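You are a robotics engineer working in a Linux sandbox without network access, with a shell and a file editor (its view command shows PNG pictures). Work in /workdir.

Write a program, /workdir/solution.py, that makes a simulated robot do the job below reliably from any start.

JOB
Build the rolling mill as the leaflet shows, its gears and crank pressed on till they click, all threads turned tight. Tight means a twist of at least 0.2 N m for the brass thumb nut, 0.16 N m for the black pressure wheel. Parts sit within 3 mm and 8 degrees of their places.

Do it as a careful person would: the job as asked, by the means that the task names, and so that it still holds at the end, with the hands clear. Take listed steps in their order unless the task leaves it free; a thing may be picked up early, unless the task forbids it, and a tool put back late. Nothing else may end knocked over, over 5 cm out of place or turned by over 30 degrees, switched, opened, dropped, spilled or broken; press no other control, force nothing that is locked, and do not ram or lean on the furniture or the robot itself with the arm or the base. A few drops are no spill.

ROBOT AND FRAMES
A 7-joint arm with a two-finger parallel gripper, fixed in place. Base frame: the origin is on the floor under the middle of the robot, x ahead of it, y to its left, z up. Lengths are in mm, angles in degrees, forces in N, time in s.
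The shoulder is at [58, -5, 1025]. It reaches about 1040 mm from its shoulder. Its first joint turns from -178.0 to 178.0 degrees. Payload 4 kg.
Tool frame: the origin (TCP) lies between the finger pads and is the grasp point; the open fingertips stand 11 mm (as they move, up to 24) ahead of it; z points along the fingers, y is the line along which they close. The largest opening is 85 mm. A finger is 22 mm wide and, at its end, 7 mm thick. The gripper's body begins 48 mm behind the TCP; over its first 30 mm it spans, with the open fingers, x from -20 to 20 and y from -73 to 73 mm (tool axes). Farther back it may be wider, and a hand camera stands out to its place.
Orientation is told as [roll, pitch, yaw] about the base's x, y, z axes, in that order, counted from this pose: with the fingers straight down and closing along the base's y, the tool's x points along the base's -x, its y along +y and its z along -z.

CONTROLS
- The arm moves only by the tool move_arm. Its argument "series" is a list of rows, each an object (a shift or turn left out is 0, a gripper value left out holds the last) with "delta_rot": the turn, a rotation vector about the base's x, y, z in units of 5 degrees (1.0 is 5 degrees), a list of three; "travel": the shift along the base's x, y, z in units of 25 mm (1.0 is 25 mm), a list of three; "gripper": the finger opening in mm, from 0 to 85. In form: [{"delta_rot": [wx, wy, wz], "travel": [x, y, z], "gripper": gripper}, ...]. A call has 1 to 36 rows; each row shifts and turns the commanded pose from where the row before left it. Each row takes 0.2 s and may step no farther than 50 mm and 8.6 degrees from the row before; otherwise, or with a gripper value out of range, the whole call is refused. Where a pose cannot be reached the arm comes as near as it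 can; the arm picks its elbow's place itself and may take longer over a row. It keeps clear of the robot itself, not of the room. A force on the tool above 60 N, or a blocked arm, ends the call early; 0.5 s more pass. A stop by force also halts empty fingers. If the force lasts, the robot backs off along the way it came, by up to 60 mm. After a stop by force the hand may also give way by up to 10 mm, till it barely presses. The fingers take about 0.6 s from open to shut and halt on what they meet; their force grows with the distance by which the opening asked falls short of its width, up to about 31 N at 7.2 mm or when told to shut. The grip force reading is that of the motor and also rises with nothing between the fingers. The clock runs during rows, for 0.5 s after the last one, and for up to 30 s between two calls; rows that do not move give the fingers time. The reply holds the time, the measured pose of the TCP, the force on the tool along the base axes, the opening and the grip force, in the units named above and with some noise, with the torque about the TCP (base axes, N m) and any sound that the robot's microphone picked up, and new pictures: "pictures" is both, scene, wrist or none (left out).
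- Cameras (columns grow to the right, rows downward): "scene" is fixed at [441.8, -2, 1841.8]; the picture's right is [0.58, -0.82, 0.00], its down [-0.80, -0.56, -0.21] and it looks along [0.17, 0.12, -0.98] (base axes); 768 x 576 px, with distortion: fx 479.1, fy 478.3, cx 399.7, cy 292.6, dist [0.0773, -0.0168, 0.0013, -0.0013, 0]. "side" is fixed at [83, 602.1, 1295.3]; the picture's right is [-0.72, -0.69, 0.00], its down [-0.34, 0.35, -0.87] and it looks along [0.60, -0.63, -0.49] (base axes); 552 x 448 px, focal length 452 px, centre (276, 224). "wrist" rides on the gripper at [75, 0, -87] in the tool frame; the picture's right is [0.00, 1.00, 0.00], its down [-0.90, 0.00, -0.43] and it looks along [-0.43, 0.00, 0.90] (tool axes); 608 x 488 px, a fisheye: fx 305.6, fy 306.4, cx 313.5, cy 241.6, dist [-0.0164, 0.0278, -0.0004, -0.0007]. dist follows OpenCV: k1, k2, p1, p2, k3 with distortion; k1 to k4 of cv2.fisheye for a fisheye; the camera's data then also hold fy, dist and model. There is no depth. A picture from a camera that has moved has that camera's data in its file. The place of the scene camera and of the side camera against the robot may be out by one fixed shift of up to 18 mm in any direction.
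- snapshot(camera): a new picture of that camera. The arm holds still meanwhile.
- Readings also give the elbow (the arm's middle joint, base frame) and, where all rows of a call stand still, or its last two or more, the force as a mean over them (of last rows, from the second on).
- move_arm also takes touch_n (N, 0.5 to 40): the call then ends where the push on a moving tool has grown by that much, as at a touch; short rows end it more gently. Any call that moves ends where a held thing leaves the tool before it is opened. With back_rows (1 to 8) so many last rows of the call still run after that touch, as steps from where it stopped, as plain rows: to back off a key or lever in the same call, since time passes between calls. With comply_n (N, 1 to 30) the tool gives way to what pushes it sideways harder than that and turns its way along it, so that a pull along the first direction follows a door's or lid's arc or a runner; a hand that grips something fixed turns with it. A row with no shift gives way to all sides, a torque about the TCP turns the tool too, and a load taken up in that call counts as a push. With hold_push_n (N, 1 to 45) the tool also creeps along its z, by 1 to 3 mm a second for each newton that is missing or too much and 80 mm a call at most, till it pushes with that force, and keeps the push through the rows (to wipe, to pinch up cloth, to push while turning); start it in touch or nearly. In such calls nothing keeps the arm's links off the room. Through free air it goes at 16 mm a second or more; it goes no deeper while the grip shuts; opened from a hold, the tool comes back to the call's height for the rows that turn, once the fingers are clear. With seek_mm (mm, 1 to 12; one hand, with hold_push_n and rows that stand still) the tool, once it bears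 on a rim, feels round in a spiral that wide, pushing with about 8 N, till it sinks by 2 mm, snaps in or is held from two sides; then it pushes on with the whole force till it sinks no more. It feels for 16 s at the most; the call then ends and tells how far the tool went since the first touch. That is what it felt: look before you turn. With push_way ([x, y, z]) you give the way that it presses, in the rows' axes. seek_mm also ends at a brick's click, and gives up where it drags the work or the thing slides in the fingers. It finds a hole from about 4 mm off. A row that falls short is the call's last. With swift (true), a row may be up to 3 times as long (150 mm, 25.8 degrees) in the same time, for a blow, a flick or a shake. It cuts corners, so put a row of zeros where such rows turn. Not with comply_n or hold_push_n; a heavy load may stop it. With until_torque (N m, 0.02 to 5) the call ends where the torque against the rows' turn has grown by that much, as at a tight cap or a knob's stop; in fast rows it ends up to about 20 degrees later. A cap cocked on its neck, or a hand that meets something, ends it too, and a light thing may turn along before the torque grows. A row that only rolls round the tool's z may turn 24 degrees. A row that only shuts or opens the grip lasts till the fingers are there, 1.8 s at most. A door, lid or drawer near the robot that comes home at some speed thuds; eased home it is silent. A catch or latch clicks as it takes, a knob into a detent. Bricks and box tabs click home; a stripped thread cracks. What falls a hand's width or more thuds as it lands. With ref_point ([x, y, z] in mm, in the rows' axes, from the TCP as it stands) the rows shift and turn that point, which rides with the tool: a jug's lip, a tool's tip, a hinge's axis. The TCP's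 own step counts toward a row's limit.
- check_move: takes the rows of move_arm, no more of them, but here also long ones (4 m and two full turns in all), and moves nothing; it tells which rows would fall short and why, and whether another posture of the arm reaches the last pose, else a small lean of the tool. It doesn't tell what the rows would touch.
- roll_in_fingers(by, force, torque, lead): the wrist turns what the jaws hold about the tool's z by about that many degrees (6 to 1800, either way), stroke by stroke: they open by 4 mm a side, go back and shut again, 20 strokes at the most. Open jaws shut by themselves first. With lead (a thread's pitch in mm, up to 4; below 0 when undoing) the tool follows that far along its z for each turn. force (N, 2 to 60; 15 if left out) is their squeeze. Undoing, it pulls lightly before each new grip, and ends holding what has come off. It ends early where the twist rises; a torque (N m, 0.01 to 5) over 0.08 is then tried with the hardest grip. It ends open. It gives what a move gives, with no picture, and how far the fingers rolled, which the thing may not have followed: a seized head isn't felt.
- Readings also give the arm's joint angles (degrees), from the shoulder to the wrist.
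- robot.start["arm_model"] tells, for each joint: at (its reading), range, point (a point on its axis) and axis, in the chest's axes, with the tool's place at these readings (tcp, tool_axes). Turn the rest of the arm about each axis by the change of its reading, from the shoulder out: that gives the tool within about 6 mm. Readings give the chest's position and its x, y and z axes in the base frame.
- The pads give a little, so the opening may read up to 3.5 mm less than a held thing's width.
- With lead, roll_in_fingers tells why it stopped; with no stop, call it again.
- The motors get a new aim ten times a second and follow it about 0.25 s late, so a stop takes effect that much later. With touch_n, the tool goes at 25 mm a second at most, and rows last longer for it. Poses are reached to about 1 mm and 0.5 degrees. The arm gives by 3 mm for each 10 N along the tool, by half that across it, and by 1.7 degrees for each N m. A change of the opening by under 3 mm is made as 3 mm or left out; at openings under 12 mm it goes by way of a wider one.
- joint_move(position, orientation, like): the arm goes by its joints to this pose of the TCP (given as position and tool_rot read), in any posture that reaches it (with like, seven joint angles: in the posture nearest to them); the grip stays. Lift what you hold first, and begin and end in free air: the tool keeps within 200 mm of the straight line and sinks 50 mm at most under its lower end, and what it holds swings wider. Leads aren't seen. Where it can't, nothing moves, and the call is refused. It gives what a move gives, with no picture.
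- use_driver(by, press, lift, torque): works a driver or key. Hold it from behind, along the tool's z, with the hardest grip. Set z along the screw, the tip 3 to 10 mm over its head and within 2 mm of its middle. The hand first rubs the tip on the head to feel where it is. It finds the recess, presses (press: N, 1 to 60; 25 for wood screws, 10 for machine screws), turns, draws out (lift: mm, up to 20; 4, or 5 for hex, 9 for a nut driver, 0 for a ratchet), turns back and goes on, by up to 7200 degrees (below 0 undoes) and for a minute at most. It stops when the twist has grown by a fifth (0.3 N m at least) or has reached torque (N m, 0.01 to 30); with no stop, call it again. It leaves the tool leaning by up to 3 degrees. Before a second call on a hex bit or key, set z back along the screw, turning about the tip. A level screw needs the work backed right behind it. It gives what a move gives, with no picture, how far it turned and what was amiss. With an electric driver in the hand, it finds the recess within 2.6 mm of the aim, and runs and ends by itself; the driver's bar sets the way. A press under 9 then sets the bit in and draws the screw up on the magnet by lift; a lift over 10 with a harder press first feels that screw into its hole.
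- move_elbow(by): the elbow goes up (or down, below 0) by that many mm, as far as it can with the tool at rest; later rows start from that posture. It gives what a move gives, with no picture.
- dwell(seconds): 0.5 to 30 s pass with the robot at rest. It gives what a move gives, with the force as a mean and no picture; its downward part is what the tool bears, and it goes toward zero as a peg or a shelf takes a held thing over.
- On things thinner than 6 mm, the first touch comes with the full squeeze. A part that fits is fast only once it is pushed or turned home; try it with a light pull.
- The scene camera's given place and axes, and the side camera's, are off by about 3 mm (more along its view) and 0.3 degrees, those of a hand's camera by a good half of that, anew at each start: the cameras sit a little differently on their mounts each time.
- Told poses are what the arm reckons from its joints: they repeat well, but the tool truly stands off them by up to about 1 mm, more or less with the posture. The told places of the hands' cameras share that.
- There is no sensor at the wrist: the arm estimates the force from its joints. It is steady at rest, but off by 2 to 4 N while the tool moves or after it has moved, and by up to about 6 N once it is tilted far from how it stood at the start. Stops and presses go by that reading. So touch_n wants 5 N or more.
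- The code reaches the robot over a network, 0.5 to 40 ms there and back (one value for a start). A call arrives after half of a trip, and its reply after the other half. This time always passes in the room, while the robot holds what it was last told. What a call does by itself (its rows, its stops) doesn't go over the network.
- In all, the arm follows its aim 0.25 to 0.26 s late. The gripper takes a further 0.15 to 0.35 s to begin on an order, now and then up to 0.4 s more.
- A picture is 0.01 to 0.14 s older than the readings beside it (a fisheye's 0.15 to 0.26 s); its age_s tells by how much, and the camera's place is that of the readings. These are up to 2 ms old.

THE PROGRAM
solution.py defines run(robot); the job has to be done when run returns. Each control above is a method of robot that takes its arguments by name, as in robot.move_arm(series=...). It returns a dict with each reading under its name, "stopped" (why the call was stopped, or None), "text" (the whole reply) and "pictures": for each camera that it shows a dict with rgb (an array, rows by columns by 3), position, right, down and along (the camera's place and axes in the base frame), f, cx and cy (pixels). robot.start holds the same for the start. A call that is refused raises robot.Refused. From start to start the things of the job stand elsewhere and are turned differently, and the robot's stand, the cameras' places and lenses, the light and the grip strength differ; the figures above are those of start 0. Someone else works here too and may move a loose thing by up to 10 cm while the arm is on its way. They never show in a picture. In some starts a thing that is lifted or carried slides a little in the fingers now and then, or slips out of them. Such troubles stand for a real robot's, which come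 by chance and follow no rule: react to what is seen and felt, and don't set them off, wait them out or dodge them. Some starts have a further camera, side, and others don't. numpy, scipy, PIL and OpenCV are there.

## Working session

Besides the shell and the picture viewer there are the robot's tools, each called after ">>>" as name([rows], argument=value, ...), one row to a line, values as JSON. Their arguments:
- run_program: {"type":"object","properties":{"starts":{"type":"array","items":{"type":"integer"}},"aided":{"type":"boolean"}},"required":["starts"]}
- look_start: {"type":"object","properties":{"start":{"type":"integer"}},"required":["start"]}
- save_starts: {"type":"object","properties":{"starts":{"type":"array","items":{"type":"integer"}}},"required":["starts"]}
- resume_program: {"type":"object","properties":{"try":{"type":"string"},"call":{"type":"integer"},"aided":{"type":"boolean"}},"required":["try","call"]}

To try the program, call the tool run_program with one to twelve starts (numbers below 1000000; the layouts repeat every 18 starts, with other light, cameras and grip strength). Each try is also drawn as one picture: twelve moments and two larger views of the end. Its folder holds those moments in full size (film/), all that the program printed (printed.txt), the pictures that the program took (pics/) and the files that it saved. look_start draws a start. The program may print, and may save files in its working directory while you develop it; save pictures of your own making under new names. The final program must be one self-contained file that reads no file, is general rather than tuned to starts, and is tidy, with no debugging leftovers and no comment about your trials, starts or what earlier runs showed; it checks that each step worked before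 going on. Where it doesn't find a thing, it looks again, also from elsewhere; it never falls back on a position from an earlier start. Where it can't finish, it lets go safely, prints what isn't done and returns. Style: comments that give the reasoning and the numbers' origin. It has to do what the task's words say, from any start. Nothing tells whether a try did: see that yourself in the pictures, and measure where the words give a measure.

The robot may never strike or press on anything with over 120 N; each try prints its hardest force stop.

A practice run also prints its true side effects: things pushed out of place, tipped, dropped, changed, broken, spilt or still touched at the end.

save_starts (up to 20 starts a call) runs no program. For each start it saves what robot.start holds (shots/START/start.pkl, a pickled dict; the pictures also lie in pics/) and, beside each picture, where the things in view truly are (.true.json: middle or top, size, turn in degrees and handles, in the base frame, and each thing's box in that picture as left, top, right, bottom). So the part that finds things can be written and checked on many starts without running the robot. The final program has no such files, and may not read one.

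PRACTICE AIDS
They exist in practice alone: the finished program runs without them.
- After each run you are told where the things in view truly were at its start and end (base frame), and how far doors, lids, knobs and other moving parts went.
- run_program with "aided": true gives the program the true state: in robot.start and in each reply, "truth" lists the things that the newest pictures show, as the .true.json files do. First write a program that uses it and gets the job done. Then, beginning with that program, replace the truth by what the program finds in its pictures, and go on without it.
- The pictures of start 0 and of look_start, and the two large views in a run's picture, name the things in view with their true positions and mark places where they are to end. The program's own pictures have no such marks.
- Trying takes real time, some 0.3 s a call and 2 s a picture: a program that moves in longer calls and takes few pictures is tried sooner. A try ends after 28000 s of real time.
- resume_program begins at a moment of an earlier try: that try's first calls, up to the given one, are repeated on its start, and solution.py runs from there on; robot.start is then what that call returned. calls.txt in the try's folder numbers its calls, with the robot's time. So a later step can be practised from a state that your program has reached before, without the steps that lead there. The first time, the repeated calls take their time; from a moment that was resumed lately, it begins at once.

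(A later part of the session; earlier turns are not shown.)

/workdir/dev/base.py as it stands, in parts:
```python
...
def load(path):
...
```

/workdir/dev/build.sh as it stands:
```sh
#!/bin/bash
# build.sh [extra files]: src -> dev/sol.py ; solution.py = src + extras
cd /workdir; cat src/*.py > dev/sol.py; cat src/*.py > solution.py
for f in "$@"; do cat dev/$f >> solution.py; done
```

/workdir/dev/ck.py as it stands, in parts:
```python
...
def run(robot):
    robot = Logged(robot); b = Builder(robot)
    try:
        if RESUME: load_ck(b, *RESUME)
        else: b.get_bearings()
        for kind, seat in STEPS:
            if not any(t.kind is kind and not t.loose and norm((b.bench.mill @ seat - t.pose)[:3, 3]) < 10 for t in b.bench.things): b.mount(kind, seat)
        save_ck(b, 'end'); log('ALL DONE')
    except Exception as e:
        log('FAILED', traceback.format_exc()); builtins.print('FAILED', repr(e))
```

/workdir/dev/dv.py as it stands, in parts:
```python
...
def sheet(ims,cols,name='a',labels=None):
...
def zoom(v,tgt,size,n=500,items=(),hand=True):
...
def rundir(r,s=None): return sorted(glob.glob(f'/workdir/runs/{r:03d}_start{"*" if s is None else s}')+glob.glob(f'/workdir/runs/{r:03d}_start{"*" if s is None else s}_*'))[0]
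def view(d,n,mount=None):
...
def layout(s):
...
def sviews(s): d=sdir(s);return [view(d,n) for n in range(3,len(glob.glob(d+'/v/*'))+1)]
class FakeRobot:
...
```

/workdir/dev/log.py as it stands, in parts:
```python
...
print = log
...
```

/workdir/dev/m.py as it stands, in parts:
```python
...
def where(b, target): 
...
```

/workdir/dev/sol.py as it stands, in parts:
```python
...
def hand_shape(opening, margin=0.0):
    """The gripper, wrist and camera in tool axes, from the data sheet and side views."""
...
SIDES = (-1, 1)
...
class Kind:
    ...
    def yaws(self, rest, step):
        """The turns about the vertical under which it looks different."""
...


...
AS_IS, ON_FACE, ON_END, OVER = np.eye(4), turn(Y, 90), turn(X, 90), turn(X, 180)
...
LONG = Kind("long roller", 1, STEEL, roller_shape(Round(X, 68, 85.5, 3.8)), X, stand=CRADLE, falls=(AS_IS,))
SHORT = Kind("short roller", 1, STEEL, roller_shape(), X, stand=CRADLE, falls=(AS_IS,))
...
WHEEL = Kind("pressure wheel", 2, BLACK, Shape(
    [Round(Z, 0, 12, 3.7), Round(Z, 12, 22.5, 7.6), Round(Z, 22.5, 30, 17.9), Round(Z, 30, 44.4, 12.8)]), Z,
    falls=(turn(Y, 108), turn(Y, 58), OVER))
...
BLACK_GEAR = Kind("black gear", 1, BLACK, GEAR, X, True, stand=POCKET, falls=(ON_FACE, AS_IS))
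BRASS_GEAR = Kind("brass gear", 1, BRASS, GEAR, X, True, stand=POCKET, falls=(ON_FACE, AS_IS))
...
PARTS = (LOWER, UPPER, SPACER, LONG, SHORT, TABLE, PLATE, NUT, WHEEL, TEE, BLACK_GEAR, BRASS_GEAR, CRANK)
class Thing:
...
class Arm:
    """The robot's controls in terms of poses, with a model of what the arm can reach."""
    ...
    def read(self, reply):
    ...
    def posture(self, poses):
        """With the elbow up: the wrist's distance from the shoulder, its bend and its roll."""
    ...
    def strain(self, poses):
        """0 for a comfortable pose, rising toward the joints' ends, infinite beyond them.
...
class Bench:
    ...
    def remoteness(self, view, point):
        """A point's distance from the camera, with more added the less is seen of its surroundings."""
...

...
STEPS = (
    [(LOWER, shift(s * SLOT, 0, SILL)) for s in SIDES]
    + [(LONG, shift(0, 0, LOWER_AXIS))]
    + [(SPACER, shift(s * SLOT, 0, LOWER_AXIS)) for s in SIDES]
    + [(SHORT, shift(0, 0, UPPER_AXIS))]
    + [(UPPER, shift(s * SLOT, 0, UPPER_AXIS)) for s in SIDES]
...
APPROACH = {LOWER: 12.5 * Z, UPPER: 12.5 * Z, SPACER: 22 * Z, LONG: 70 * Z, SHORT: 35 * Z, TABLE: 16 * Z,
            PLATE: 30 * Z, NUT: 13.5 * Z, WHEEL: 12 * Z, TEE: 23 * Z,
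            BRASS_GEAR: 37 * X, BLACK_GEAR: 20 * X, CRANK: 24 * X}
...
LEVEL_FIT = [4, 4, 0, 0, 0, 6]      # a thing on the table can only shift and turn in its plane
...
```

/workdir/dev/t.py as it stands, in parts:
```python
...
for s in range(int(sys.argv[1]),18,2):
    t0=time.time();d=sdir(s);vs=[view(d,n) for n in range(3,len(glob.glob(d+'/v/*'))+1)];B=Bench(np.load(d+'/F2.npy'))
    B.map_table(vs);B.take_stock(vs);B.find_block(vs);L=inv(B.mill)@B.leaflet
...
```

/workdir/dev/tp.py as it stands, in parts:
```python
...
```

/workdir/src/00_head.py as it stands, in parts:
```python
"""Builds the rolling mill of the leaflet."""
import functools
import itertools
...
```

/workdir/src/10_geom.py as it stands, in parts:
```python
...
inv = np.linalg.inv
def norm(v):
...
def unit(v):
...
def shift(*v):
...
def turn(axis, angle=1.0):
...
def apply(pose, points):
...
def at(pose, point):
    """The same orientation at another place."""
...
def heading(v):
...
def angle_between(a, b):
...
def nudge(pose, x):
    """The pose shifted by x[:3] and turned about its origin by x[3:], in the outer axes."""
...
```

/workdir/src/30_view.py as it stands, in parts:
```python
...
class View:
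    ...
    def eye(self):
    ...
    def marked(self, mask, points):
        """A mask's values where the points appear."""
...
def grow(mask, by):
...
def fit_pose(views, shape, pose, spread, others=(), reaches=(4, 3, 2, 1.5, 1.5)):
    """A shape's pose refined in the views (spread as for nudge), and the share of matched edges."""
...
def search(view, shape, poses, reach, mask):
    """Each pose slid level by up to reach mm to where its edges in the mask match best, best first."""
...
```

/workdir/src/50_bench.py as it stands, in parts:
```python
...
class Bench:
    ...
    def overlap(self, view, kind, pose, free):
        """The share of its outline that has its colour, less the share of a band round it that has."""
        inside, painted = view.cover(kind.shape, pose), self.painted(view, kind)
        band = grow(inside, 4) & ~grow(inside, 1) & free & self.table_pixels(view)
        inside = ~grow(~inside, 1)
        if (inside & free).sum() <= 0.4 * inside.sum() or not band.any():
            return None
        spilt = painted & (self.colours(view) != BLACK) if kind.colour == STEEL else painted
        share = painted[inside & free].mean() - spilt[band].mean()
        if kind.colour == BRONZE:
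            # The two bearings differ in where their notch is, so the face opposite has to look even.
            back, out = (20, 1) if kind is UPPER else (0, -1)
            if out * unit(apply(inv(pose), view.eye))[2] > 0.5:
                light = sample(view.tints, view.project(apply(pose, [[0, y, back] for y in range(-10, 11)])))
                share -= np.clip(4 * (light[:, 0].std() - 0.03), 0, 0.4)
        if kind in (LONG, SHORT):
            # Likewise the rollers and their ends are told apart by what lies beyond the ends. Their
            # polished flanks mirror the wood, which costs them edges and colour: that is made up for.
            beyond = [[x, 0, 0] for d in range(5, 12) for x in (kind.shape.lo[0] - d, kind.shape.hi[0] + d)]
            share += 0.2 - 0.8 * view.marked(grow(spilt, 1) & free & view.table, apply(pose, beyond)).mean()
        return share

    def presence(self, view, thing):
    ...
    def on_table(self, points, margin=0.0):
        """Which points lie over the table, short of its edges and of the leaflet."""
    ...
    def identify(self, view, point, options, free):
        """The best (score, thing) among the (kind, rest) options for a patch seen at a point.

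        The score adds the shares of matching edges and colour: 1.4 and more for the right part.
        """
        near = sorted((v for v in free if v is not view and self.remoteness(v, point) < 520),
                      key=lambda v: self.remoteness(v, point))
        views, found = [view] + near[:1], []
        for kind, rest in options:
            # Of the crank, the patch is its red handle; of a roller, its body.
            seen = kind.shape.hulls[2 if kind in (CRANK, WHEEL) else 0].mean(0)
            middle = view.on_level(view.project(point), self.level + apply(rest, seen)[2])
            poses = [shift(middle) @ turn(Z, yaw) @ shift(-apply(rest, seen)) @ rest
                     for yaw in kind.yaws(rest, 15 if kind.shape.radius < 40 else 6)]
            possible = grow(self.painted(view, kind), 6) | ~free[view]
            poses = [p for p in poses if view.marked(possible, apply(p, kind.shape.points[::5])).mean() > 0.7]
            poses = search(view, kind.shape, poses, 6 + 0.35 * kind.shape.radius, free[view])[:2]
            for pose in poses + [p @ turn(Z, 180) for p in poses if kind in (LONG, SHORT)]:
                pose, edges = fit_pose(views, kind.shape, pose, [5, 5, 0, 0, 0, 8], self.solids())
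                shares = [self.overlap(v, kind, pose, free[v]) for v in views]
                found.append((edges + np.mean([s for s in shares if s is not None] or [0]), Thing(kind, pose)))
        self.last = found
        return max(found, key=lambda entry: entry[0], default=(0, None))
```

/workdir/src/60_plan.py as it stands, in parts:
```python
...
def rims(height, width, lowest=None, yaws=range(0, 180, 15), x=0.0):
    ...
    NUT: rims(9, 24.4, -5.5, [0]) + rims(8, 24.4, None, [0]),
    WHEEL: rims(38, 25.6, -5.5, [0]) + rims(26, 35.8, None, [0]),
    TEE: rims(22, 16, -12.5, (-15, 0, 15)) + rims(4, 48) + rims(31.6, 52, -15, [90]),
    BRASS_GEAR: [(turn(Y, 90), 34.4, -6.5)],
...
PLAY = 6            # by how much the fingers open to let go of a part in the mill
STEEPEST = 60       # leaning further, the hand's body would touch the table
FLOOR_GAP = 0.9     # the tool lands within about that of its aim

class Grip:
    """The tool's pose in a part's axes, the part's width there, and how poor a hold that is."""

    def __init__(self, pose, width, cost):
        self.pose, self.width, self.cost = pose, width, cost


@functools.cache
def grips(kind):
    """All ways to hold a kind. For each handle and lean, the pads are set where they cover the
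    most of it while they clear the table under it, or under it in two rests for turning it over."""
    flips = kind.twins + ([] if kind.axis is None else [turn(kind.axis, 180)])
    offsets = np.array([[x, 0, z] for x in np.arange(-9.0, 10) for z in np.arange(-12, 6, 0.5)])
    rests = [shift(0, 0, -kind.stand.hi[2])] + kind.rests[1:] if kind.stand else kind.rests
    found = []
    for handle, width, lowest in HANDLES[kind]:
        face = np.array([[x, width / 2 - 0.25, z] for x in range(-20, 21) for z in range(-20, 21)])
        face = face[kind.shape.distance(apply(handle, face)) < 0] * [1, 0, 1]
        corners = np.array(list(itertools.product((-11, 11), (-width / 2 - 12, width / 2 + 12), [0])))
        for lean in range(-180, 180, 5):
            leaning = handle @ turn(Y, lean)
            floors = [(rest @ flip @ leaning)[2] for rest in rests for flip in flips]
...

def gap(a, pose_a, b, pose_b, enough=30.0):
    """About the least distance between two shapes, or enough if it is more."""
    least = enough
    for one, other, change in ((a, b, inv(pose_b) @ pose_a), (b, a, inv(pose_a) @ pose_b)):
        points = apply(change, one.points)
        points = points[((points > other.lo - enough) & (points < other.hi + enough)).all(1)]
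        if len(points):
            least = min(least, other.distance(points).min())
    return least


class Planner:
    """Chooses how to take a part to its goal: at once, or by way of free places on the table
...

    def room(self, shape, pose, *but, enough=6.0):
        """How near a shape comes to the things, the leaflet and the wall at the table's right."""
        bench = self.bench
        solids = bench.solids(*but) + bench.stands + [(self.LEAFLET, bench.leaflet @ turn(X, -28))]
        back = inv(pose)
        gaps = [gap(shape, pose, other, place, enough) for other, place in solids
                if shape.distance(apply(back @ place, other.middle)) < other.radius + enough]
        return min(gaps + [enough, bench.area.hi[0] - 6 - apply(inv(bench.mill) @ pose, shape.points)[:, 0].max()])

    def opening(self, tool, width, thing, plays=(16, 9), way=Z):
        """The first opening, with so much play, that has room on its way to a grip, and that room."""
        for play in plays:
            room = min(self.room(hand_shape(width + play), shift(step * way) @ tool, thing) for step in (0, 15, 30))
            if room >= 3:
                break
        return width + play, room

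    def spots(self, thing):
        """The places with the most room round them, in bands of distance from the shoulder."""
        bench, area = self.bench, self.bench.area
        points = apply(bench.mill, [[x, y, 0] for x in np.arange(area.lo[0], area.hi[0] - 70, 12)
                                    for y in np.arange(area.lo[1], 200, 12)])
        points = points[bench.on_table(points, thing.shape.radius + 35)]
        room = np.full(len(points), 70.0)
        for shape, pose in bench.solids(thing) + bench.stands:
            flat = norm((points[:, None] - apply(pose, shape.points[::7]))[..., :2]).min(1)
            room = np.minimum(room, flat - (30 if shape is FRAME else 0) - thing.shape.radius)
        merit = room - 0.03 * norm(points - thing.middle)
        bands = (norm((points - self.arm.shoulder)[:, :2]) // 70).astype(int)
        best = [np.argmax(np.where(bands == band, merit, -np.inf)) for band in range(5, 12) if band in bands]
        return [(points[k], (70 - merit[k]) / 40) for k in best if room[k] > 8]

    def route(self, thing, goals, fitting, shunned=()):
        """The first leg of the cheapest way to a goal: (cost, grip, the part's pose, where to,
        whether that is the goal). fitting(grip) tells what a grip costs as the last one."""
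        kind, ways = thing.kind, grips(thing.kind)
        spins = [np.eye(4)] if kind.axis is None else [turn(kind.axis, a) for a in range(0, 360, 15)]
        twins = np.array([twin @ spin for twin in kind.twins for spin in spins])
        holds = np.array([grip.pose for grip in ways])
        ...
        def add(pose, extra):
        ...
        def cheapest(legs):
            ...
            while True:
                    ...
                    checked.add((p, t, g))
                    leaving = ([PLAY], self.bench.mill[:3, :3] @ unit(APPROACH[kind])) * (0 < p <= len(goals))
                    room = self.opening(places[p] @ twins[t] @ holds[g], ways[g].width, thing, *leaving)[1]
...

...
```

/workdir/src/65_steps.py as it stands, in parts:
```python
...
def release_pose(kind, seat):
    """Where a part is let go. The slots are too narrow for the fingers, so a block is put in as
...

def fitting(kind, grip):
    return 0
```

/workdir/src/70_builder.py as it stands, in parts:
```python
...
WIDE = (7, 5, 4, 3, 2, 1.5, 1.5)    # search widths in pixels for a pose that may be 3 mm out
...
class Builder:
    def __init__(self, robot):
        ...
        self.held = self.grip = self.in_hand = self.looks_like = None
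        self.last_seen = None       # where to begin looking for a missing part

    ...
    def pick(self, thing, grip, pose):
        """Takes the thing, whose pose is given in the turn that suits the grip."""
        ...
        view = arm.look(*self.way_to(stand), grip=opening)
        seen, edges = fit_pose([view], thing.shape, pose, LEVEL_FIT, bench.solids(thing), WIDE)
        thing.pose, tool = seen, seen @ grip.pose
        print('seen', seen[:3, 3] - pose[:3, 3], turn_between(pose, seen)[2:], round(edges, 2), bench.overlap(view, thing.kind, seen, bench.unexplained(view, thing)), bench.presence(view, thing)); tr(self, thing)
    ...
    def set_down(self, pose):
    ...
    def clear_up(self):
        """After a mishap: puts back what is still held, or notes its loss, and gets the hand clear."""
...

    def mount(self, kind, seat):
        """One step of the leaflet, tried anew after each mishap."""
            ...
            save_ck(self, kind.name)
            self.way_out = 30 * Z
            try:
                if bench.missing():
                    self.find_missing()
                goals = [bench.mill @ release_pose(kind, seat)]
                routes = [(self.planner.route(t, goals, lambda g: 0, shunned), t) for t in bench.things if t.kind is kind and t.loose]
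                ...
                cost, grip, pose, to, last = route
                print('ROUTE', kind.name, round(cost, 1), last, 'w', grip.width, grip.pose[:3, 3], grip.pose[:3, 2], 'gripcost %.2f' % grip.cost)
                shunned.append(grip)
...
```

```bash
cd /workdir; python - <<'E'
p='src/60_plan.py';s=open(p).read()
s=s.replace("""leaving = ([PLAY], self.bench.mill[:3, :3] @ unit(APPROACH[kind])) * (0 < p <= len(goals))""","""leaving = ([PLAY], self.bench.mill[:3, :3] @ unit(APPROACH[kind])) if p == 1 else ()""")
open(p,'w').write(s)
E
cd dev; ./build.sh log.py ck.py
(python tp.py "range(0,18,2)" > /tmp/a & python tp.py "range(1,18,2)" > /tmp/b; wait); cat /tmp/a /tmp/b | sort -n
```

```text
0 steel 12.5[30,30,0,0] press 6.5[25,25] centr 16.7[55,55,20,20] brass 7.6[21,21]11s black 7.5[21,15]8s crank 15.0[0,0,60,41]
[580, 572, 406, 136, 136, 250, 600, 328, 254, 2544, 316, 316, 750] 28.275940418243408
[580, 572, 406, 136, 136, 250, 600, 328, 254, 2544, 316, 316, 750] 28.301697492599487
1 upper 10.6[20,20,0,0] steel 10.3[5,5,0,0] thumb 4.1[0,0]8s thumb 6.0[10,10]8s brass 7.5[15,21]12s black 7.4[15,15]8s crank 11.8[15,15,50,40]
2 centr 11.7[50,50] brass 7.5[15,21]12s black 7.4[15,15]9s crank 12.2[15,15,50,40]
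3 upper 5.3[0,0]3s upper 8.7[25,25] steel 13.1[40,40,0,0] press 8.9[55,55] brass 7.5[15,21]9s black 7.5[21,15]7s crank 12.9[30,30,60,30]
4 lower 7.2[25,25] steel 8.4[25,25] brass 7.5[15,21]12s black 7.3[15,15]9s crank 10.1[40,50]
5 space 6.8[35,35] steel 12.2[20,20,0,0] top p 13.4[50,50] press 4.4[0,0]20s press 99.0[]20s brass 7.5[15,21]8s black 7.7[20,25]7s crank 14.3[15,15,55,45]
6 press 6.8[30,30] brass 7.4[15,21]8s black 7.3[15,15]7s crank 9.3[50,40]
7 brass 7.7[15,21]20s black 7.5[15,15]14s crank 13.1[0,0,50,42]
8 upper 7.3[25,25] steel 12.6[35,35,0,0] brass 7.5[15,21]10s black 7.4[15,15]8s crank 11.6[0,0,50,40]
9 space 5.2[0,0]4s space 11.5[30,30,0,0]3s upper 7.3[25,25] steel 9.1[15,15] press 7.8[45,45] press 99.0[] centr 15.1[55,55,15,15] brass 7.5[15,21]13s black 7.4[15,15]9s crank 13.4[0,0,55,38]
10 steel 7.1[15,15] press 6.8[30,30] centr 7.3[50,50] brass 7.6[15,21]14s black 7.4[15,15]10s crank 9.4[40,50]
11 steel 12.8[30,30,0,0] press 7.6[45,45] centr 13.6[55,55,15,15] brass 7.6[15,21]11s black 7.4[15,15]8s crank 13.7[0,0,45,52]
12 space 11.2[25,25,0,0] upper 7.4[25,25] press 6.6[25,25] brass 7.6[15,21]14s black 7.5[15,15]11s crank 9.5[40,56]
13 steel 10.6[0,0,5,5]3s press 6.5[25,25] brass 7.5[15,21]13s black 7.3[15,15]8s crank 6.8[50,40]
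14 brass 7.5[15,21]11s black 7.3[15,15]9s crank 6.7[50,40]
15 long  99.0[] brass 7.6[15,21]13s black 7.4[15,15]11s crank 11.4[5,5,50,40]
16 steel 8.3[0,0] press 4.4[0,0]3s press 12.5[13,47,55,5]3s brass 7.6[15,21]9s black 7.5[15,15]10s crank 7.4[55,35]
17 steel 11.7[15,15,0,0] top p 7.2[20,20] press 9.6[55,55] brass 7.6[21,21]17s black 9.0[29,29]23s crank 14.5[25,25,55,45]
```

```bash
cd /workdir/dev; cat > q.py <<'E'
from dv import *
ims=[]
for s,k in ((5,WHEEL),(9,WHEEL),(15,LONG)):
    B=layout(s);vs=sviews(s);A=Arm(FakeRobot(s))
    print(s,'shoulder',apply(inv(B.mill),A.shoulder))
    for t in B.things:
        if t.kind is k: print(s,(inv(B.mill)@t.pose)[:3,3],(inv(B.mill)@t.pose)[:3,:3]@k.axis,norm((t.middle-A.shoulder)[:2]))
    t=min([t for t in B.things if t.kind is k],key=lambda t:norm(t.middle-B.mill[:3,3])+1000*t.pose[2,2])
    for v in sorted(vs,key=lambda v:B.remoteness(v,t.middle))[:2]: ims.append(zoom(v,t.middle,260,500,[(t.shape,t.pose)]))
sheet(ims,3)
E
python q.py
```

```text
5 shoulder [-251.18 -587.26  284.82]
5 [ 146.8  -207.76    0.  ] [0. 0. 1.] 549.9083254697061
5 [42.11 83.84  0.  ] [0. 0. 1.] 732.3844308092149
9 shoulder [-299.81 -487.95  285.78]
9 [459.42 -42.77  -0.  ] [0. 0. 1.] 880.116400412455
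9 [357.97 118.22  26.85] [-0.16  0.94 -0.31] 906.1869656855071
15 shoulder [  -0.35 -537.89  284.22]
15 [-184.13  283.32   21.5 ] [-0.31  0.95  0.  ] 857.2002215291519
```

View /workdir/pics/a.png

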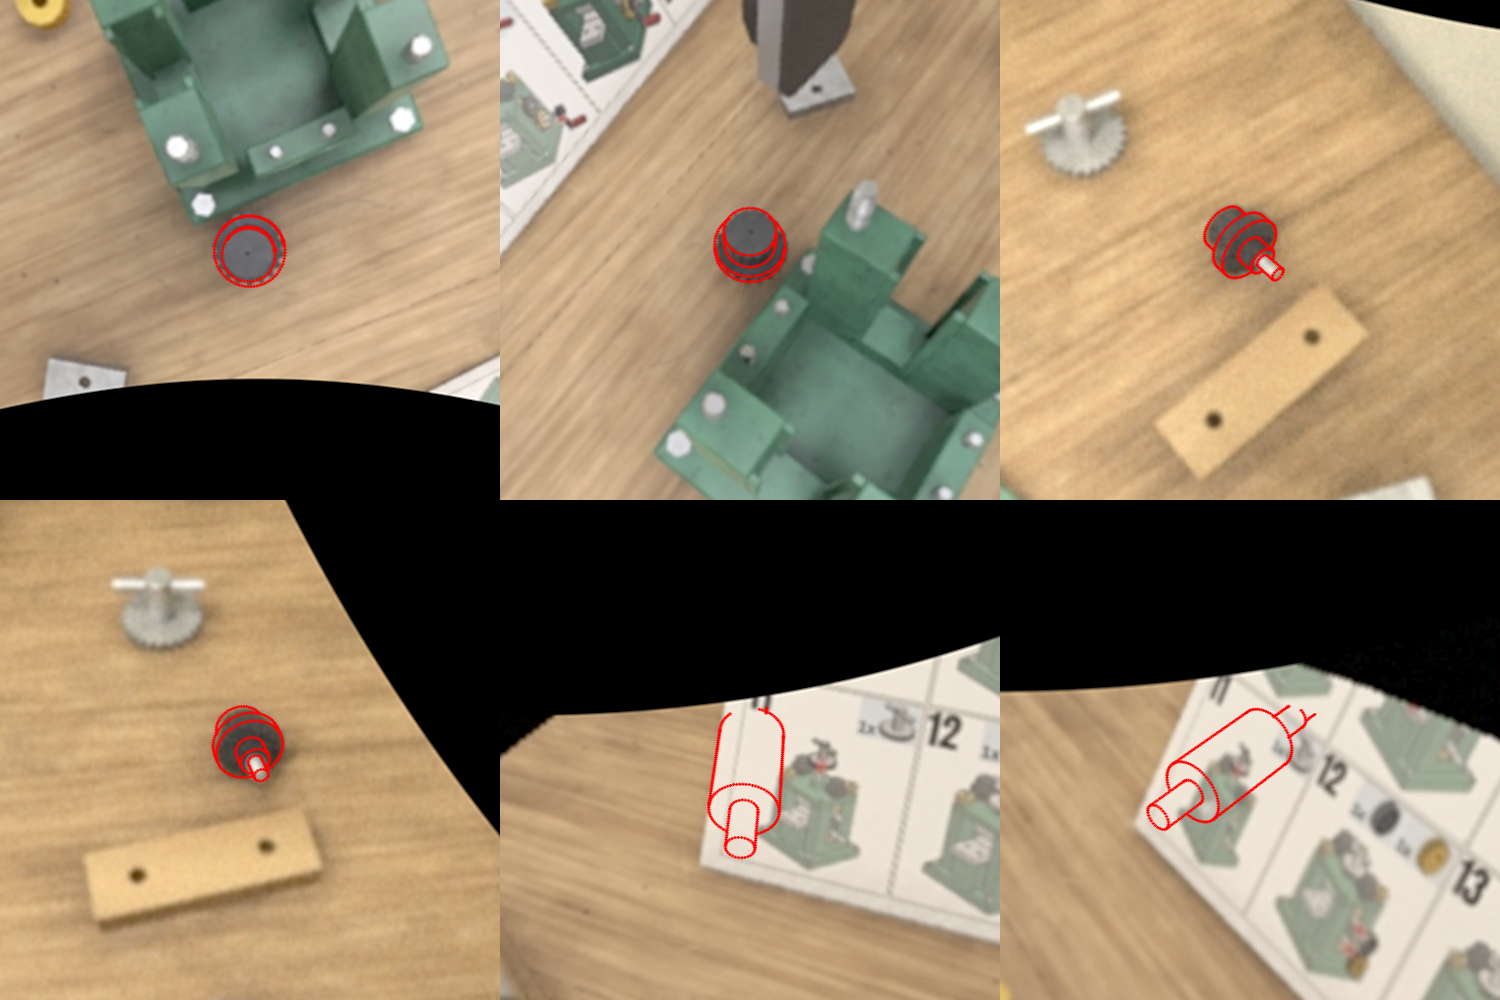

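```bash
cd /workdir; python - <<'E'
p='src/60_plan.py';s=open(p).read()
s=s.replace("""    WHEEL: rims(38, 25.6, -5.5, [0]) + rims(26, 35.8, None, [0]),""","""    WHEEL: rims(38, 25.6, -5.5, [0]) + rims(26, 35.8, None, [0])
    + [(shift(0, 0, 17) @ OVER, 15.2, -4), (shift(0, 0, 22.2) @ turn(X, -90), 44.4, None)],""")
open(p,'w').write(s)
E
cd dev; ./build.sh log.py ck.py; sed -i "s/B=Bench(np.load(d+'\/F2.npy'))/B=Bench(shift(0,0,-.7)@np.load(d+'\/F2.npy'))/" t.py
(python t.py 0 > /tmp/a & python t.py 1 > /tmp/b; wait); cat /tmp/a /tmp/b | grep -v found| sort -n
cat > q.py <<'E'
from dv import *
B=layout(5);A=Arm(FakeRobot(5));P=Planner(A,B)
w=min([t for t in B.things if t.kind is WHEEL],key=lambda t:norm(t.middle-B.mill[:3,3]))
for upto in (0,11,13):
    B.things=[w]+[Thing(k,B.mill@s) for k,s in STEPS[:upto]];R=[]
    for g in grips(WHEEL):
        if g.pose[2,2]>-.8 or g.width!=25.6: continue
        for y in range(0,360,5):
            T=w.pose@turn(Z,y)@g.pose
            if A.strain(T)<9: R.append((round(P.room(hand_shape(g.width+9),T,w),1),round(float(A.strain(T)),1),round(angle_between(-Z,T[:3,2])),round(heading((inv(B.mill)@T)[:3,0]))))
    print(upto,np.array(sorted(R)[::-1][:5]).tolist())
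E
python q.py
```

```text
0 [-362. -230.] [498. 562.] [-61. 241.] -11 MISS [] [('short', 1.24), ('long ', 1.44), ('woode', 0.92)] black 0.21 18s
1 [-358. -230.] [498.   554.18] [-20. 244.] 1 MISS [] [('short', 1.47), ('long ', 1.51), ('woode', 0.96)] short 0.09 8s
2 [-358. -230.] [498. 562.] [-112.  233.] 2 MISS [] [('short', 1.38), ('black', 1.51), ('woode', 0.98)] short 0.09 8s
3 [-362. -230.] [498. 558.] [-26. 246.] 11 MISS ['short roller'] [('long ', 1.24), ('space', 1.36), ('woode', 0.94)] long  0.01 24s
4 [-362. -230.] [498. 562.] [-116.  224.] -2 MISS [] [('short', 1.41), ('long ', 1.45), ('woode', 0.91)] upper 0.17 11s
5 [-358. -230.] [502. 554.] [ 20. 210.] 5 MISS [] [('lower', 1.31), ('short', 1.37), ('woode', 0.94)] short 0.08 10s
6 [-358. -230.] [498. 554.] [ -0. 238.] -1 MISS [] [('long ', 1.41), ('upper', 1.42), ('woode', 0.95)] short 0.07 9s
7 [-358. -230.] [498. 386.] [-16. 243.] -3 MISS [] [('long ', 1.25), ('short', 1.36), ('woode', 0.93)] short 0.07 15s
8 [-362. -230.] [498. 554.] [-22. 225.] -12 MISS [] [('space', 1.37), ('thumb', 1.38), ('woode', 0.95)] short 0.07 7s
9 [-362. -230.] [498. 562.] [-52. 234.] -4 MISS [] [('short', 1.21), ('press', 1.47), ('woode', 0.9)] upper 0.09 12s
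10 [-362. -230.] [498. 514.] [ 38. 236.] 17 MISS [] [('short', 1.29), ('long ', 1.35), ('woode', 0.94)] short 0.16 19s
11 [-362. -230.] [498. 558.] [-28. 227.] -5 MISS [] [('short', 1.24), ('long ', 1.46), ('woode', 0.94)] upper 0.20 14s
12 [-358. -230.] [498. 350.] [ 48. 206.] 3 MISS [] [('short', 1.41), ('space', 1.52), ('woode', 0.95)] short 0.08 6s
13 [-362. -230.] [498.   446.13] [ 84. 214.] 5 MISS [] [('short', 1.36), ('long ', 1.44), ('woode', 0.97)] short 0.08 7s
14 [-362. -230.] [498. 562.] [-116.  208.] -1 MISS [] [('long ', 1.43), ('short', 1.44), ('woode', 0.94)] upper 0.08 8s
15 [-362. -230.] [498. 378.] [ 16. 246.] 2 MISS [] [('short', 1.38), ('crank', 1.49), ('woode', 0.95)] short 0.08 5s
16 [-358. -230.] [498. 402.] [-48. 202.] 1 MISS [] [('long ', 1.41), ('short', 1.46), ('woode', 0.96)] short 0.04 8s
17 [-362. -230.] [498. 442.] [104. 221.] 9 MISS [] [('long ', 1.25), ('short', 1.48), ('woode', 0.94)] short 0.08 15s
0 [[2.9, 3.3, 5.0, -73.0], [2.9, 3.3, 5.0, -73.0], [1.9, 0.5, 5.0, 107.0], [1.9, 0.5, 5.0, 107.0], [1.9, 0.0, 5.0, 72.0]]
11 [[-0.3, 0.0, 5.0, 87.0], [-0.3, 0.0, 5.0, 87.0], [-0.5, 0.0, 5.0, 82.0], [-0.5, 0.0, 5.0, 82.0], [-0.5, 0.0, 5.0, 77.0]]
13 [[-3.6, 0.0, 5.0, 92.0], [-3.6, 0.0, 5.0, 92.0], [-3.7, 0.0, 5.0, 87.0], [-3.7, 0.0, 5.0, 87.0], [-3.9, 0.2, 5.0, 97.0]]
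```

```bash
cd /workdir/dev; cat > q.py <<'E'
from dv import *
import dims as D
for s in range(18):
    B=layout(s);T={t.kind:t for t in B.things}
    if SHORT in T: r=inv(T[LONG].pose)@T[SHORT].pose;g=inv(T[BRASS_GEAR].pose)@T[BLACK_GEAR].pose;print(s,r[:2,3],round(heading(r[:3,0])),g[:2,3],round(heading(g[:3,0])),end=' | ')
d=rundir(12);c=pickle.load(open(d+'/ck15.pkl','rb'));T={n:p for n,p,_ in c['things']}
ims=[]
for nm,k,n,f in (('long roller',LONG,23,D.longr),('short roller',SHORT,35,D.shortr)):
    v=view(d,n);p,sc=fit_pose([v],k.shape,shift(0,0,-.5)@T[nm],LEVEL_FIT);ims.append(zoom(v,apply(p,[12,0,0]),160,600,[(k.shape,p)]))
B=layout(3);vs=sviews(3);t=[t for t in B.things if t.kind is LONG][0]
v=min(vs,key=lambda v:B.remoteness(v,t.middle));ims.append(zoom(v,t.middle,260,600,[(t.shape,t.pose)]))
sheet(ims,3)
E
python q.py
```

```text
0 [-0.13 66.37] 2 [-49.23   0.54] 0 | 1 [ 0.05 70.23] -1 [-49.74   0.42] -1 | 2 [-0.97 70.16] 0 [-50.42   1.48] 1 | 4 [-0.18 70.37] 0 [-50.03  -0.07] 0 | 5 [ 0.02 70.03] 0 [-50.08  -0.01] 0 | 6 [-0.88 69.75] 0 [-50.15  -3.18] 1 | 7 [-0.08 68.3 ] 3 [-49.77   0.46] -1 | 8 [ 0.7  69.66] -1 [-49.57   1.29] 1 | 9 [-1.2  69.87] 0 [-50.04  -0.13] 1 | 10 [-0.03 67.44] 3 [-50.16  -0.86] 2 | 11 [-0.42 70.06] 1 [-50.7    0.41] 0 | 12 [ 0.04 69.75] 0 [-49.94   1.56] -1 | 13 [ 0.02 69.99] 0 [-49.92   1.41] 1 | 14 [-0.13 70.02] 1 [-49.51  -1.24] 1 | 15 [-131.86  106.68] -141 [-49.63   1.31] -1 | 16 [ 0.1 69.5] 1 [-50.03   0.91] -1 | 17 [-0.41 70.71] 0 [-49.82   0.52] -1 | 
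```

View /workdir/pics/a.png

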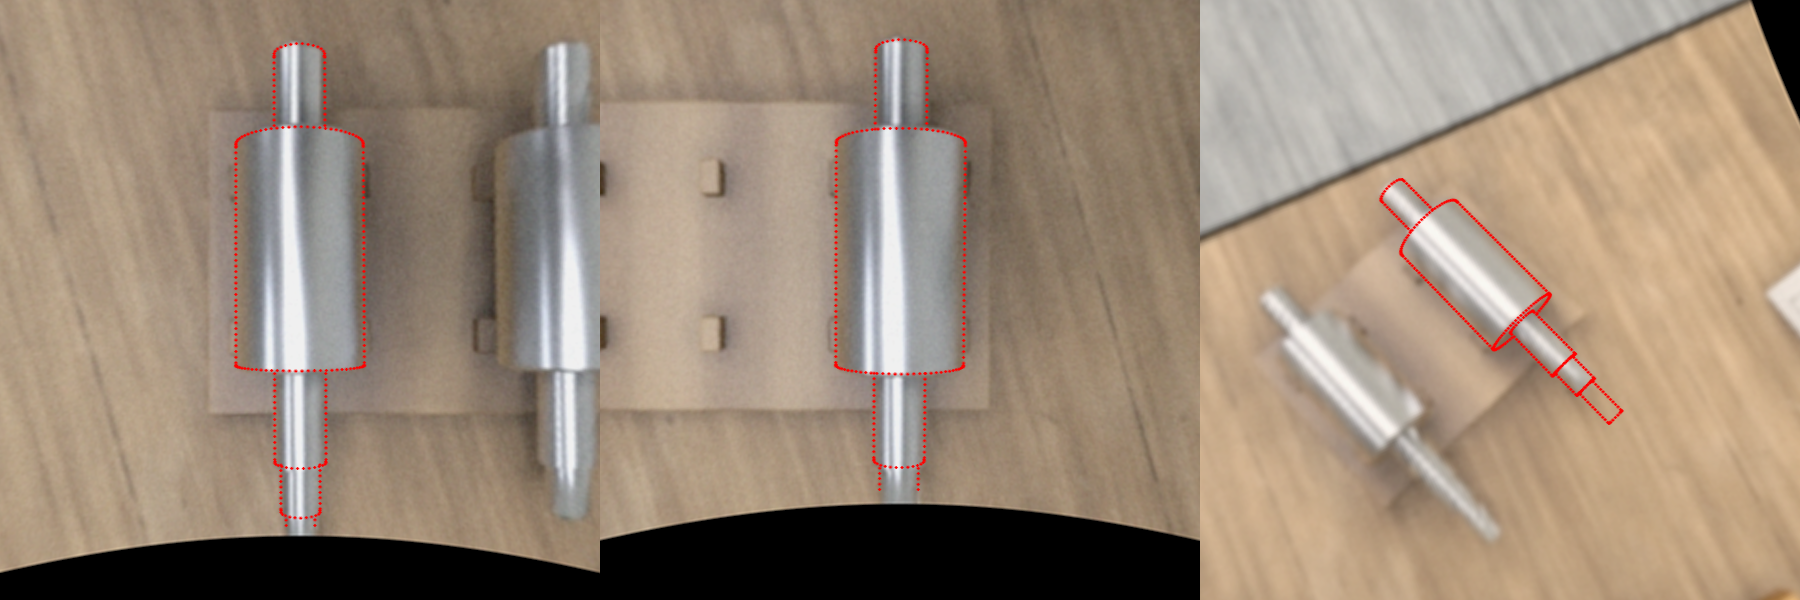

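```bash
cd /workdir; python - <<'E'
p='src/50_bench.py';s=open(p).read()
a=s.index("            # Likewise the rollers");b=s.index("        return share\n")
s=s[:a]+'''            # The rollers' polished flanks mirror the wood; what tells them apart is where they end.
            changes = []
            for end, out in ((kind.shape.lo[0], -1), (kind.shape.hi[0], 1)):
                points = apply(pose, [[[end + s * out * d, 0, 0] for d in range(5, 13)] for s in SIDES])
                if view.marked(free, points).mean(1).min() < 0.5:
                    return None
                before, beyond = view.marked(grow(spilt & free, 1), points).mean(1)
                changes.append(before - beyond * view.marked(view.table, points[1]).all())
            share = 0.5 * share + 0.7 * min(changes)
'''+s[b:]
s=s.replace("""                found.append((edges + np.mean([s for s in shares if s is not None] or [0]), Thing(kind, pose)))
""","""                if self.on_table(pose[:3, 3]):
                    found.append((edges + np.mean([s for s in shares if s is not None] or [0]), Thing(kind, pose)))
""")
open(p,'w').write(s)
E
cd dev; ./build.sh log.py ck.py
cat >> t.py <<'E'
    T={t.kind:t for t in B.things}
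    if SHORT in T and LONG in T and norm((inv(T[LONG].pose)@T[SHORT].pose)[:2,3]-[0,70])>2: print(s,'PAIR',(inv(T[LONG].pose)@T[SHORT].pose)[:2,3])
E
(python t.py 0 > /tmp/a & python t.py 1 > /tmp/b; wait); cat /tmp/a /tmp/b | grep -v found| sort -n; cp /tmp/o15.png ../pics/a.png
```

```text
0 PAIR [-0.31 65.81]
0 [-362. -230.] [498. 562.] [-61. 241.] -11 MISS [] [('short', 1.4), ('black', 1.44), ('woode', 0.92)] black 0.21 7s
1 [-358. -230.] [498.   554.18] [-20. 244.] 1 MISS [] [('short', 1.51), ('thumb', 1.57), ('woode', 0.96)] upper 0.16 5s
2 [-358. -230.] [498. 562.] [-112.  233.] 2 MISS [] [('short', 1.4), ('black', 1.51), ('woode', 0.98)] upper 0.17 6s
3 PAIR [ 5.67 71.  ]
3 [-362. -230.] [498. 558.] [-26. 246.] 11 MISS [] [('long ', 1.29), ('space', 1.36), ('woode', 0.94)] upper 0.15 10s
4 PAIR [-0.06 67.01]
4 [-362. -230.] [498. 562.] [-116.  224.] -2 MISS [] [('short', 1.45), ('crank', 1.52), ('woode', 0.91)] upper 0.17 5s
5 [-358. -230.] [502. 554.] [ 20. 210.] 5 MISS [] [('lower', 1.31), ('short', 1.41), ('woode', 0.94)] upper 0.08 7s
6 [-358. -230.] [498. 554.] [ -0. 238.] -1 MISS [] [('long ', 1.37), ('upper', 1.42), ('woode', 0.95)] upper 0.14 6s
7 PAIR [ 4.14 70.21]
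7 [-358. -230.] [498. 386.] [-16. 243.] -3 MISS [] [('long ', 1.41), ('short', 1.49), ('woode', 0.93)] upper 0.13 6s
8 [-362. -230.] [498. 554.] [-22. 225.] -12 MISS [] [('space', 1.37), ('thumb', 1.38), ('woode', 0.95)] upper 0.16 6s
9 PAIR [-1.   67.29]
9 [-362. -230.] [498. 562.] [-52. 234.] -4 MISS [] [('short', 1.27), ('press', 1.47), ('woode', 0.9)] upper 0.09 11s
10 PAIR [-0.03 67.44]
10 [-362. -230.] [498. 514.] [ 38. 236.] 17 MISS [] [('long ', 1.36), ('short', 1.37), ('woode', 0.94)] upper 0.20 6s
11 [-362. -230.] [498. 558.] [-28. 227.] -5 MISS [] [('short', 1.22), ('press', 1.5), ('woode', 0.94)] upper 0.20 12s
12 PAIR [ 0.17 67.1 ]
12 [-358. -230.] [498. 350.] [ 48. 206.] 3 MISS [] [('short', 1.52), ('space', 1.52), ('woode', 0.95)] upper 0.12 6s
13 [-362. -230.] [498.   446.13] [ 84. 214.] 5 MISS [] [('short', 1.37), ('space', 1.52), ('woode', 0.97)] upper 0.20 7s
14 [-362. -230.] [498. 562.] [-116.  208.] -1 MISS [] [('short', 1.44), ('long ', 1.48), ('woode', 0.94)] upper 0.08 7s
15 [-362. -230.] [498. 378.] [ 16. 246.] 2 MISS [] [('short', 1.38), ('crank', 1.49), ('woode', 0.95)] upper 0.14 5s
16 [-358. -230.] [498. 402.] [-48. 202.] 1 MISS [] [('long ', 1.43), ('short', 1.49), ('woode', 0.96)] upper 0.14 8s
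17 [-362. -230.] [498. 442.] [104. 221.] 9 MISS [] [('black', 1.51), ('long ', 1.52), ('woode', 0.94)] upper 0.19 8s
```

View /workdir/pics/a.png

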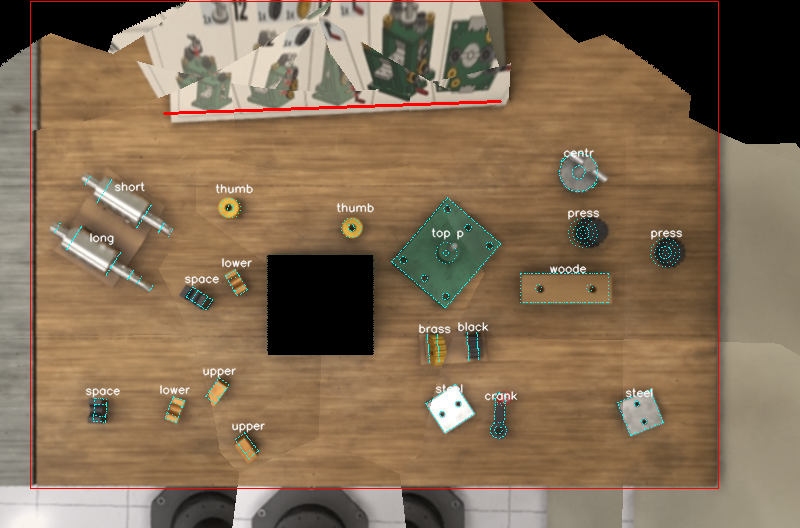

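```bash
cd /workdir; python - <<'E'
p='src/60_plan.py';s=open(p).read()
a=s.index("    def room(self");b=s.index("    def spots(self")
s=s[:a]+'''    def room(self, shape, pose, *but, enough=6.0):
        """How near a shape comes to the things, the leaflet and the wall at the table's right."""
        bench, back = self.bench, inv(pose)
        solids = bench.solids(*but) + bench.stands + [(self.LEAFLET, bench.leaflet @ turn(X, -28))]
        distances = shape.distance(apply(back, [apply(place, other.middle) for other, place in solids]))
        least = min(enough, bench.area.hi[0] - 6 - apply(inv(bench.mill) @ pose, shape.points)[:, 0].max())
        for (other, place), distance in zip(solids, distances):
            if least > 0 and distance < other.radius + least:
                least = gap(shape, pose, other, place, least)
        return least

    def opening(self, tool, width, thing, plays=(16, 9), way=Z):
        """The first opening, with so much play, that has room on its way to a grip, and that room."""
        for play in plays:
            room = 6
            for step in (0, 15, 30):
                if room > 0:
                    room = self.room(hand_shape(width + play), shift(step * way) @ tool, thing, enough=room)
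            if room >= 3:
                break
        return width + play, room

'''+s[b:]
a=s.index("    def route(self")
s=s[:a]+'''    def lay_bys(self, thing):
        """The poses in which a part can be put down on the way, each with its cost."""
        kind = thing.kind
        rests = kind.rests[1:] if kind.stand else kind.rests[:1 if thing.pose[2, 2] > 0.99 else None]
        for rest, (spot, cost) in itertools.product(rests, self.spots(thing)):
            centred = shift(apply(rest, kind.shape.middle) * [-1, -1, 0]) @ rest
            # A wheel stands on the tip of its screw, where it easily topples.
            shaky = kind is WHEEL and rest is kind.rests[0]
            for yaw in kind.yaws(rest, 20):
                yield shift(spot) @ turn(Z, yaw) @ centred, cost / 2 + 2 * shaky

    def reach_costs(self, kind, pose):
        """For each of a part's twins and grips, what it costs the arm to be there."""
        holds, corners = grip_arrays(kind)
        tools = (pose @ twins(kind))[:, None] @ holds
        lean = np.degrees(np.arccos(np.clip(-tools[..., 2, 2], -1, 1)))
        t, g = np.nonzero(lean < STEEPEST + 1)
        height = (corners[g] @ tools[t, g, 2, :3, None]).min((1, 2)) + tools[t, g, 2, 3] - self.bench.level
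        t, g = (index[height > FLOOR_GAP - 0.5] for index in (t, g))
        costs = np.full(lean.shape, np.inf, np.float32)
        costs[t, g] = self.arm.strain(tools[t, g]) + lean[t, g] / 40 + abs(self.arm.posture(tools[t, g])[2]) / 300
        return costs

    def route(self, thing, goal, shunned=()):
        """The first leg of the cheapest way to the goal, or to any free place if that is None."""
        kind, ways, spins = thing.kind, grips(thing.kind), twins(thing.kind)
        own = np.array([grip.cost + 2 * shunned.count(grip) for grip in ways])
        places = [thing.pose, thing.pose if goal is None else goal]
        costs, checked = [self.reach_costs(kind, place) for place in places], set()

        def cheapest(legs):
            """The cost and the (place, twin, grip) chain of the best way in so many legs."""
            table = np.array([cost.min(0) for cost in costs])
            ends = np.arange(len(places)) > 1 if goal is None else np.arange(len(places)) == 1
            while True:
                left = [np.where(ends, 0, np.inf)]
                for _ in range(legs):
                    left.append((table + (table + left[-1][:, None]).min(0) + own).min(1))
                    left[-1][1] = np.inf
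                if left[-1][0] == np.inf:
                    return np.inf, None
                chain, place = [], 0
                for after in left[-2::-1]:
                    total = table[place] + own + table + after[:, None]
                    total[0] = np.inf
                    to, g = np.unravel_index(total.argmin(), total.shape)
                    chain, place = chain + [(p, costs[p][:, g].argmin(), g) for p in (place, to)], to
                # Collisions take long to check, so only the best chain's grips are checked.
                if checked.issuperset(chain):
                    return left[-1][0] + 4 * legs, chain
                for p, t, g in set(chain) - checked:
                    checked.add((p, t, g))
                    leaving = ([PLAY], self.bench.mill[:3, :3] @ unit(APPROACH[kind])) if p == 1 else ()
                    room = self.opening(places[p] @ spins[t] @ ways[g].pose, ways[g].width, thing, *leaving)[1]
                    costs[p][t, g] += np.inf if room < 0.8 else 0.5 * max(0, 4 - room)
                    table[p, g] = costs[p][:, g].min()

        best = cheapest(1)
        if best[0] > 10:
            for place, extra in self.lay_bys(thing):
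                places.append(place)
                costs.append(self.reach_costs(kind, place) + extra)
            for legs in [1] if goal is None else [2, 3, 4]:
                if legs == 2 or best[0] == np.inf:
                    best = min(best, cheapest(legs), key=lambda entry: entry[0])
        if best[1] is None:
            return Leg(np.inf, thing)
        (_, first, g), (to, last, _) = best[1][:2]
        self.chain = [(places[p] @ spins[t] @ ways[g].pose, ways[g]) for p, t, g in best[1]]; self.n = len(checked) #DEV
        return Leg(best[0], thing, ways[g], thing.pose @ spins[first], places[to] @ spins[last], to == 1)
'''
s=s.replace('''def gap(a, pose_a''','''@functools.cache
def grip_arrays(kind):
    ways = grips(kind)
    return np.array([grip.pose for grip in ways]), np.array([hand_shape(grip.width).corners for grip in ways])


@functools.cache
def twins(kind):
    """The turns that leave a kind looking the same."""
    spins = [np.eye(4)] if kind.axis is None else [turn(kind.axis, angle) for angle in range(0, 360, 15)]
    return np.array([twin @ spin for twin in kind.twins for spin in spins])


def gap(a, pose_a''')
a=s.index("class Grip:");b=s.index("@functools.cache\ndef grips")
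s=s[:a].rstrip()+'''

# The tool's pose in a part's axes, the part's width there, and how poor a hold that is.
Grip = type("Grip", (), {})
'''.replace('Grip = type("Grip", (), {})\n','').replace("# The tool's pose in a part's axes, the part's width there, and how poor a hold that is.\n","")+"\n"+s[a:b]+'''# One carry: the part's pose in the turn that suits the grip, where to, and whether that is its goal.
Leg = collections.namedtuple("Leg", "cost thing grip pose to last", defaults=[None] * 4)


'''+s[b:]
open(p,'w').write(s)
p='src/00_head.py';s=open(p).read();s=s.replace("import functools","import collections\nimport functools");open(p,'w').write(s)
p='src/65_steps.py';s=open(p).read();s=s[:s.index("\n\ndef fitting")];open(p,'w').write(s)
p='src/70_builder.py';s=open(p).read()
a=s.index("                goals = [");b=s.index("                print('ROUTE'")
s=s[:a]+'''                goal = bench.mill @ release_pose(kind, seat)
                legs = [self.planner.route(t, goal, shunned) for t in bench.things if t.kind is kind and t.loose]
                cost, thing, grip, pose, to, last = min(legs, key=lambda leg: leg.cost)
                if grip is None:
                    break
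'''+s[b:]
s=s.replace('''        seen, edges = fit_pose([view], thing.shape, pose, LEVEL_FIT, bench.solids(thing), WIDE)
''','''        guesses = [pose] + search(view, thing.shape, [nudge(pose, [0] * 5 + [yaw]) for yaw in range(-6, 7, 3)],
                                  7, view.open_pixels)[:2]
        seen, edges = max((fit_pose([view], thing.shape, guess, LEVEL_FIT, bench.solids(thing), WIDE[1:])
                           for guess in guesses), key=lambda entry: entry[1])
        if thing.kind.yaws(pose, 90)[-1] == 0:
            seen = at(pose, seen[:3, 3])
''')
s=s.replace('''    def mount(self, kind, seat):''','''    def hemmed_in(self, thing):
        """Whether the mill, as built by the time of a part's step, would keep the hand from it."""
        bench = self.bench
        step = max(k for k, (kind, _) in enumerate(STEPS) if kind is thing.kind)
        later = copy.copy(bench)
        later.things = [thing] + [Thing(kind, bench.mill @ seat) for kind, seat in STEPS[:step]]
        return Planner(self.arm, later).route(thing, bench.mill @ release_pose(*STEPS[step])).grip is None

    def make_room(self):
        for thing in list(self.bench.things):
            if thing.kind in PARTS and norm(thing.middle - self.bench.mill[:3, 3]) < 140 and self.hemmed_in(thing):
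                leg = self.planner.route(thing, None)
                print('MAKE ROOM', thing.kind.name, leg.cost)
                try:
                    if leg.grip:
                        self.pick(thing, leg.grip, leg.pose)
                        self.set_down(leg.to)
                except Trouble as trouble:
                    print('TROUBLE', trouble)
                    self.clear_up()

    def mount(self, kind, seat):''')
s=s.replace("        self.last_seen = None  ","        self.way_out = 30 * Z\n        self.last_seen = None  ")
open(p,'w').write(s)
p='src/00_head.py';s=open(p).read();s=s.replace("import functools","import copy\nimport functools");open(p,'w').write(s)
E
cd dev; sed -i 's/else: b.get_bearings()/else: b.get_bearings(); save_ck(b, "start"); b.make_room()/' ck.py; ./build.sh log.py ck.py
cat > tp.py <<'E'
from dv import *
import sys,time
for s in eval(sys.argv[1]):
    b=Builder(FakeRobot(s));B=b.bench=layout(s);A=b.arm;P=b.planner=Planner(A,B);out=[]
    B.stands=[(t.kind.stand,t.pose) for t in B.things if t.kind.stand]
    for t in B.things:
        if t.kind in PARTS and norm(t.middle-B.mill[:3,3])<140 and b.hemmed_in(t):
            l=P.route(t,None);out.append(f'ROOM {t.kind.name} {l.cost:.1f}')
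            if l.grip: t.pose=l.to
    for kind,seat in STEPS:
        grips(kind);t0=time.time();R=[]
        for t in B.things:
            if t.kind is kind and t.loose:
                r=P.route(t,B.mill@release_pose(kind,seat));R.append((r[0],t,P.chain if r.grip else [],P.n))
        c,t,ch,n=min(R,key=lambda r:r[0]);t.pose=B.mill@seat;t.loose=False
        if c>(7.8 if kind.stand else 6.5) or time.time()-t0>5: out.append(f'{kind.name[:5]} {c:.1f}'+str([int(round(angle_between(-Z,p[:3,2]))) for p,g in ch]).replace(' ','')+(f'{time.time()-t0:.0f}s' if time.time()-t0>5 else ''))
    print(s,' '.join(out),flush=True)
E
(python tp.py "range(0,18,2)" > /tmp/a & python tp.py "range(1,18,2)" > /tmp/b; wait); cat /tmp/a /tmp/b | sort -n
```

```text
0 steel 12.4[30,30,0,0] press 6.5[25,25] centr 16.5[55,55,15,15] crank 15.1[0,0,60,41]
1 upper 10.7[20,20,0,0] steel 10.3[5,5,0,0] crank 11.8[15,15,50,40]
2 centr 11.7[50,50] crank 12.2[15,15,50,40]
3 upper 8.7[25,25] steel 13.1[40,40,0,0] press 8.9[55,55] crank 12.9[30,30,60,30]
4 lower 7.1[25,25] steel 8.4[25,25] crank 10.1[40,50]
5 ROOM pressure wheel 8.5 space 6.8[35,35] steel 12.3[20,20,0,0] top p 17.7[45,45,25,25] crank 14.2[15,15,55,45]
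6 press 6.7[30,30] crank 9.3[50,40]
7 crank 13.1[0,0,50,42]
8 upper 7.3[25,25] steel 12.5[35,35,0,0] crank 11.7[0,0,50,40]
9 space 11.5[30,30,0,0] upper 7.3[25,25] steel 9.1[15,15] press 7.8[45,45] press 18.5[34,26,48,60] centr 15.1[55,55,15,15] crank 13.6[0,0,55,38]
10 steel 7.1[15,15] press 6.7[30,30] centr 7.3[50,50] crank 9.4[40,50]
11 steel 12.8[30,30,0,0] press 7.6[45,45] centr 13.6[55,55,15,15] crank 13.7[0,0,45,52]
12 space 11.3[25,25,0,0] upper 7.4[25,25] press 6.8[25,25] crank 9.5[40,56]
13 steel 10.6[0,0,5,5] press 6.5[25,25] crank 6.8[50,40]
14 crank 6.7[50,40]
15 crank 11.4[5,5,50,40]
16 steel 8.3[0,0] press 12.5[13,47,55,5] crank 7.4[55,35]
17 steel 11.7[15,15,0,0] top p 7.2[20,20] press 9.5[60,60] black 9.0[29,29] crank 14.1[15,15,55,45]
```

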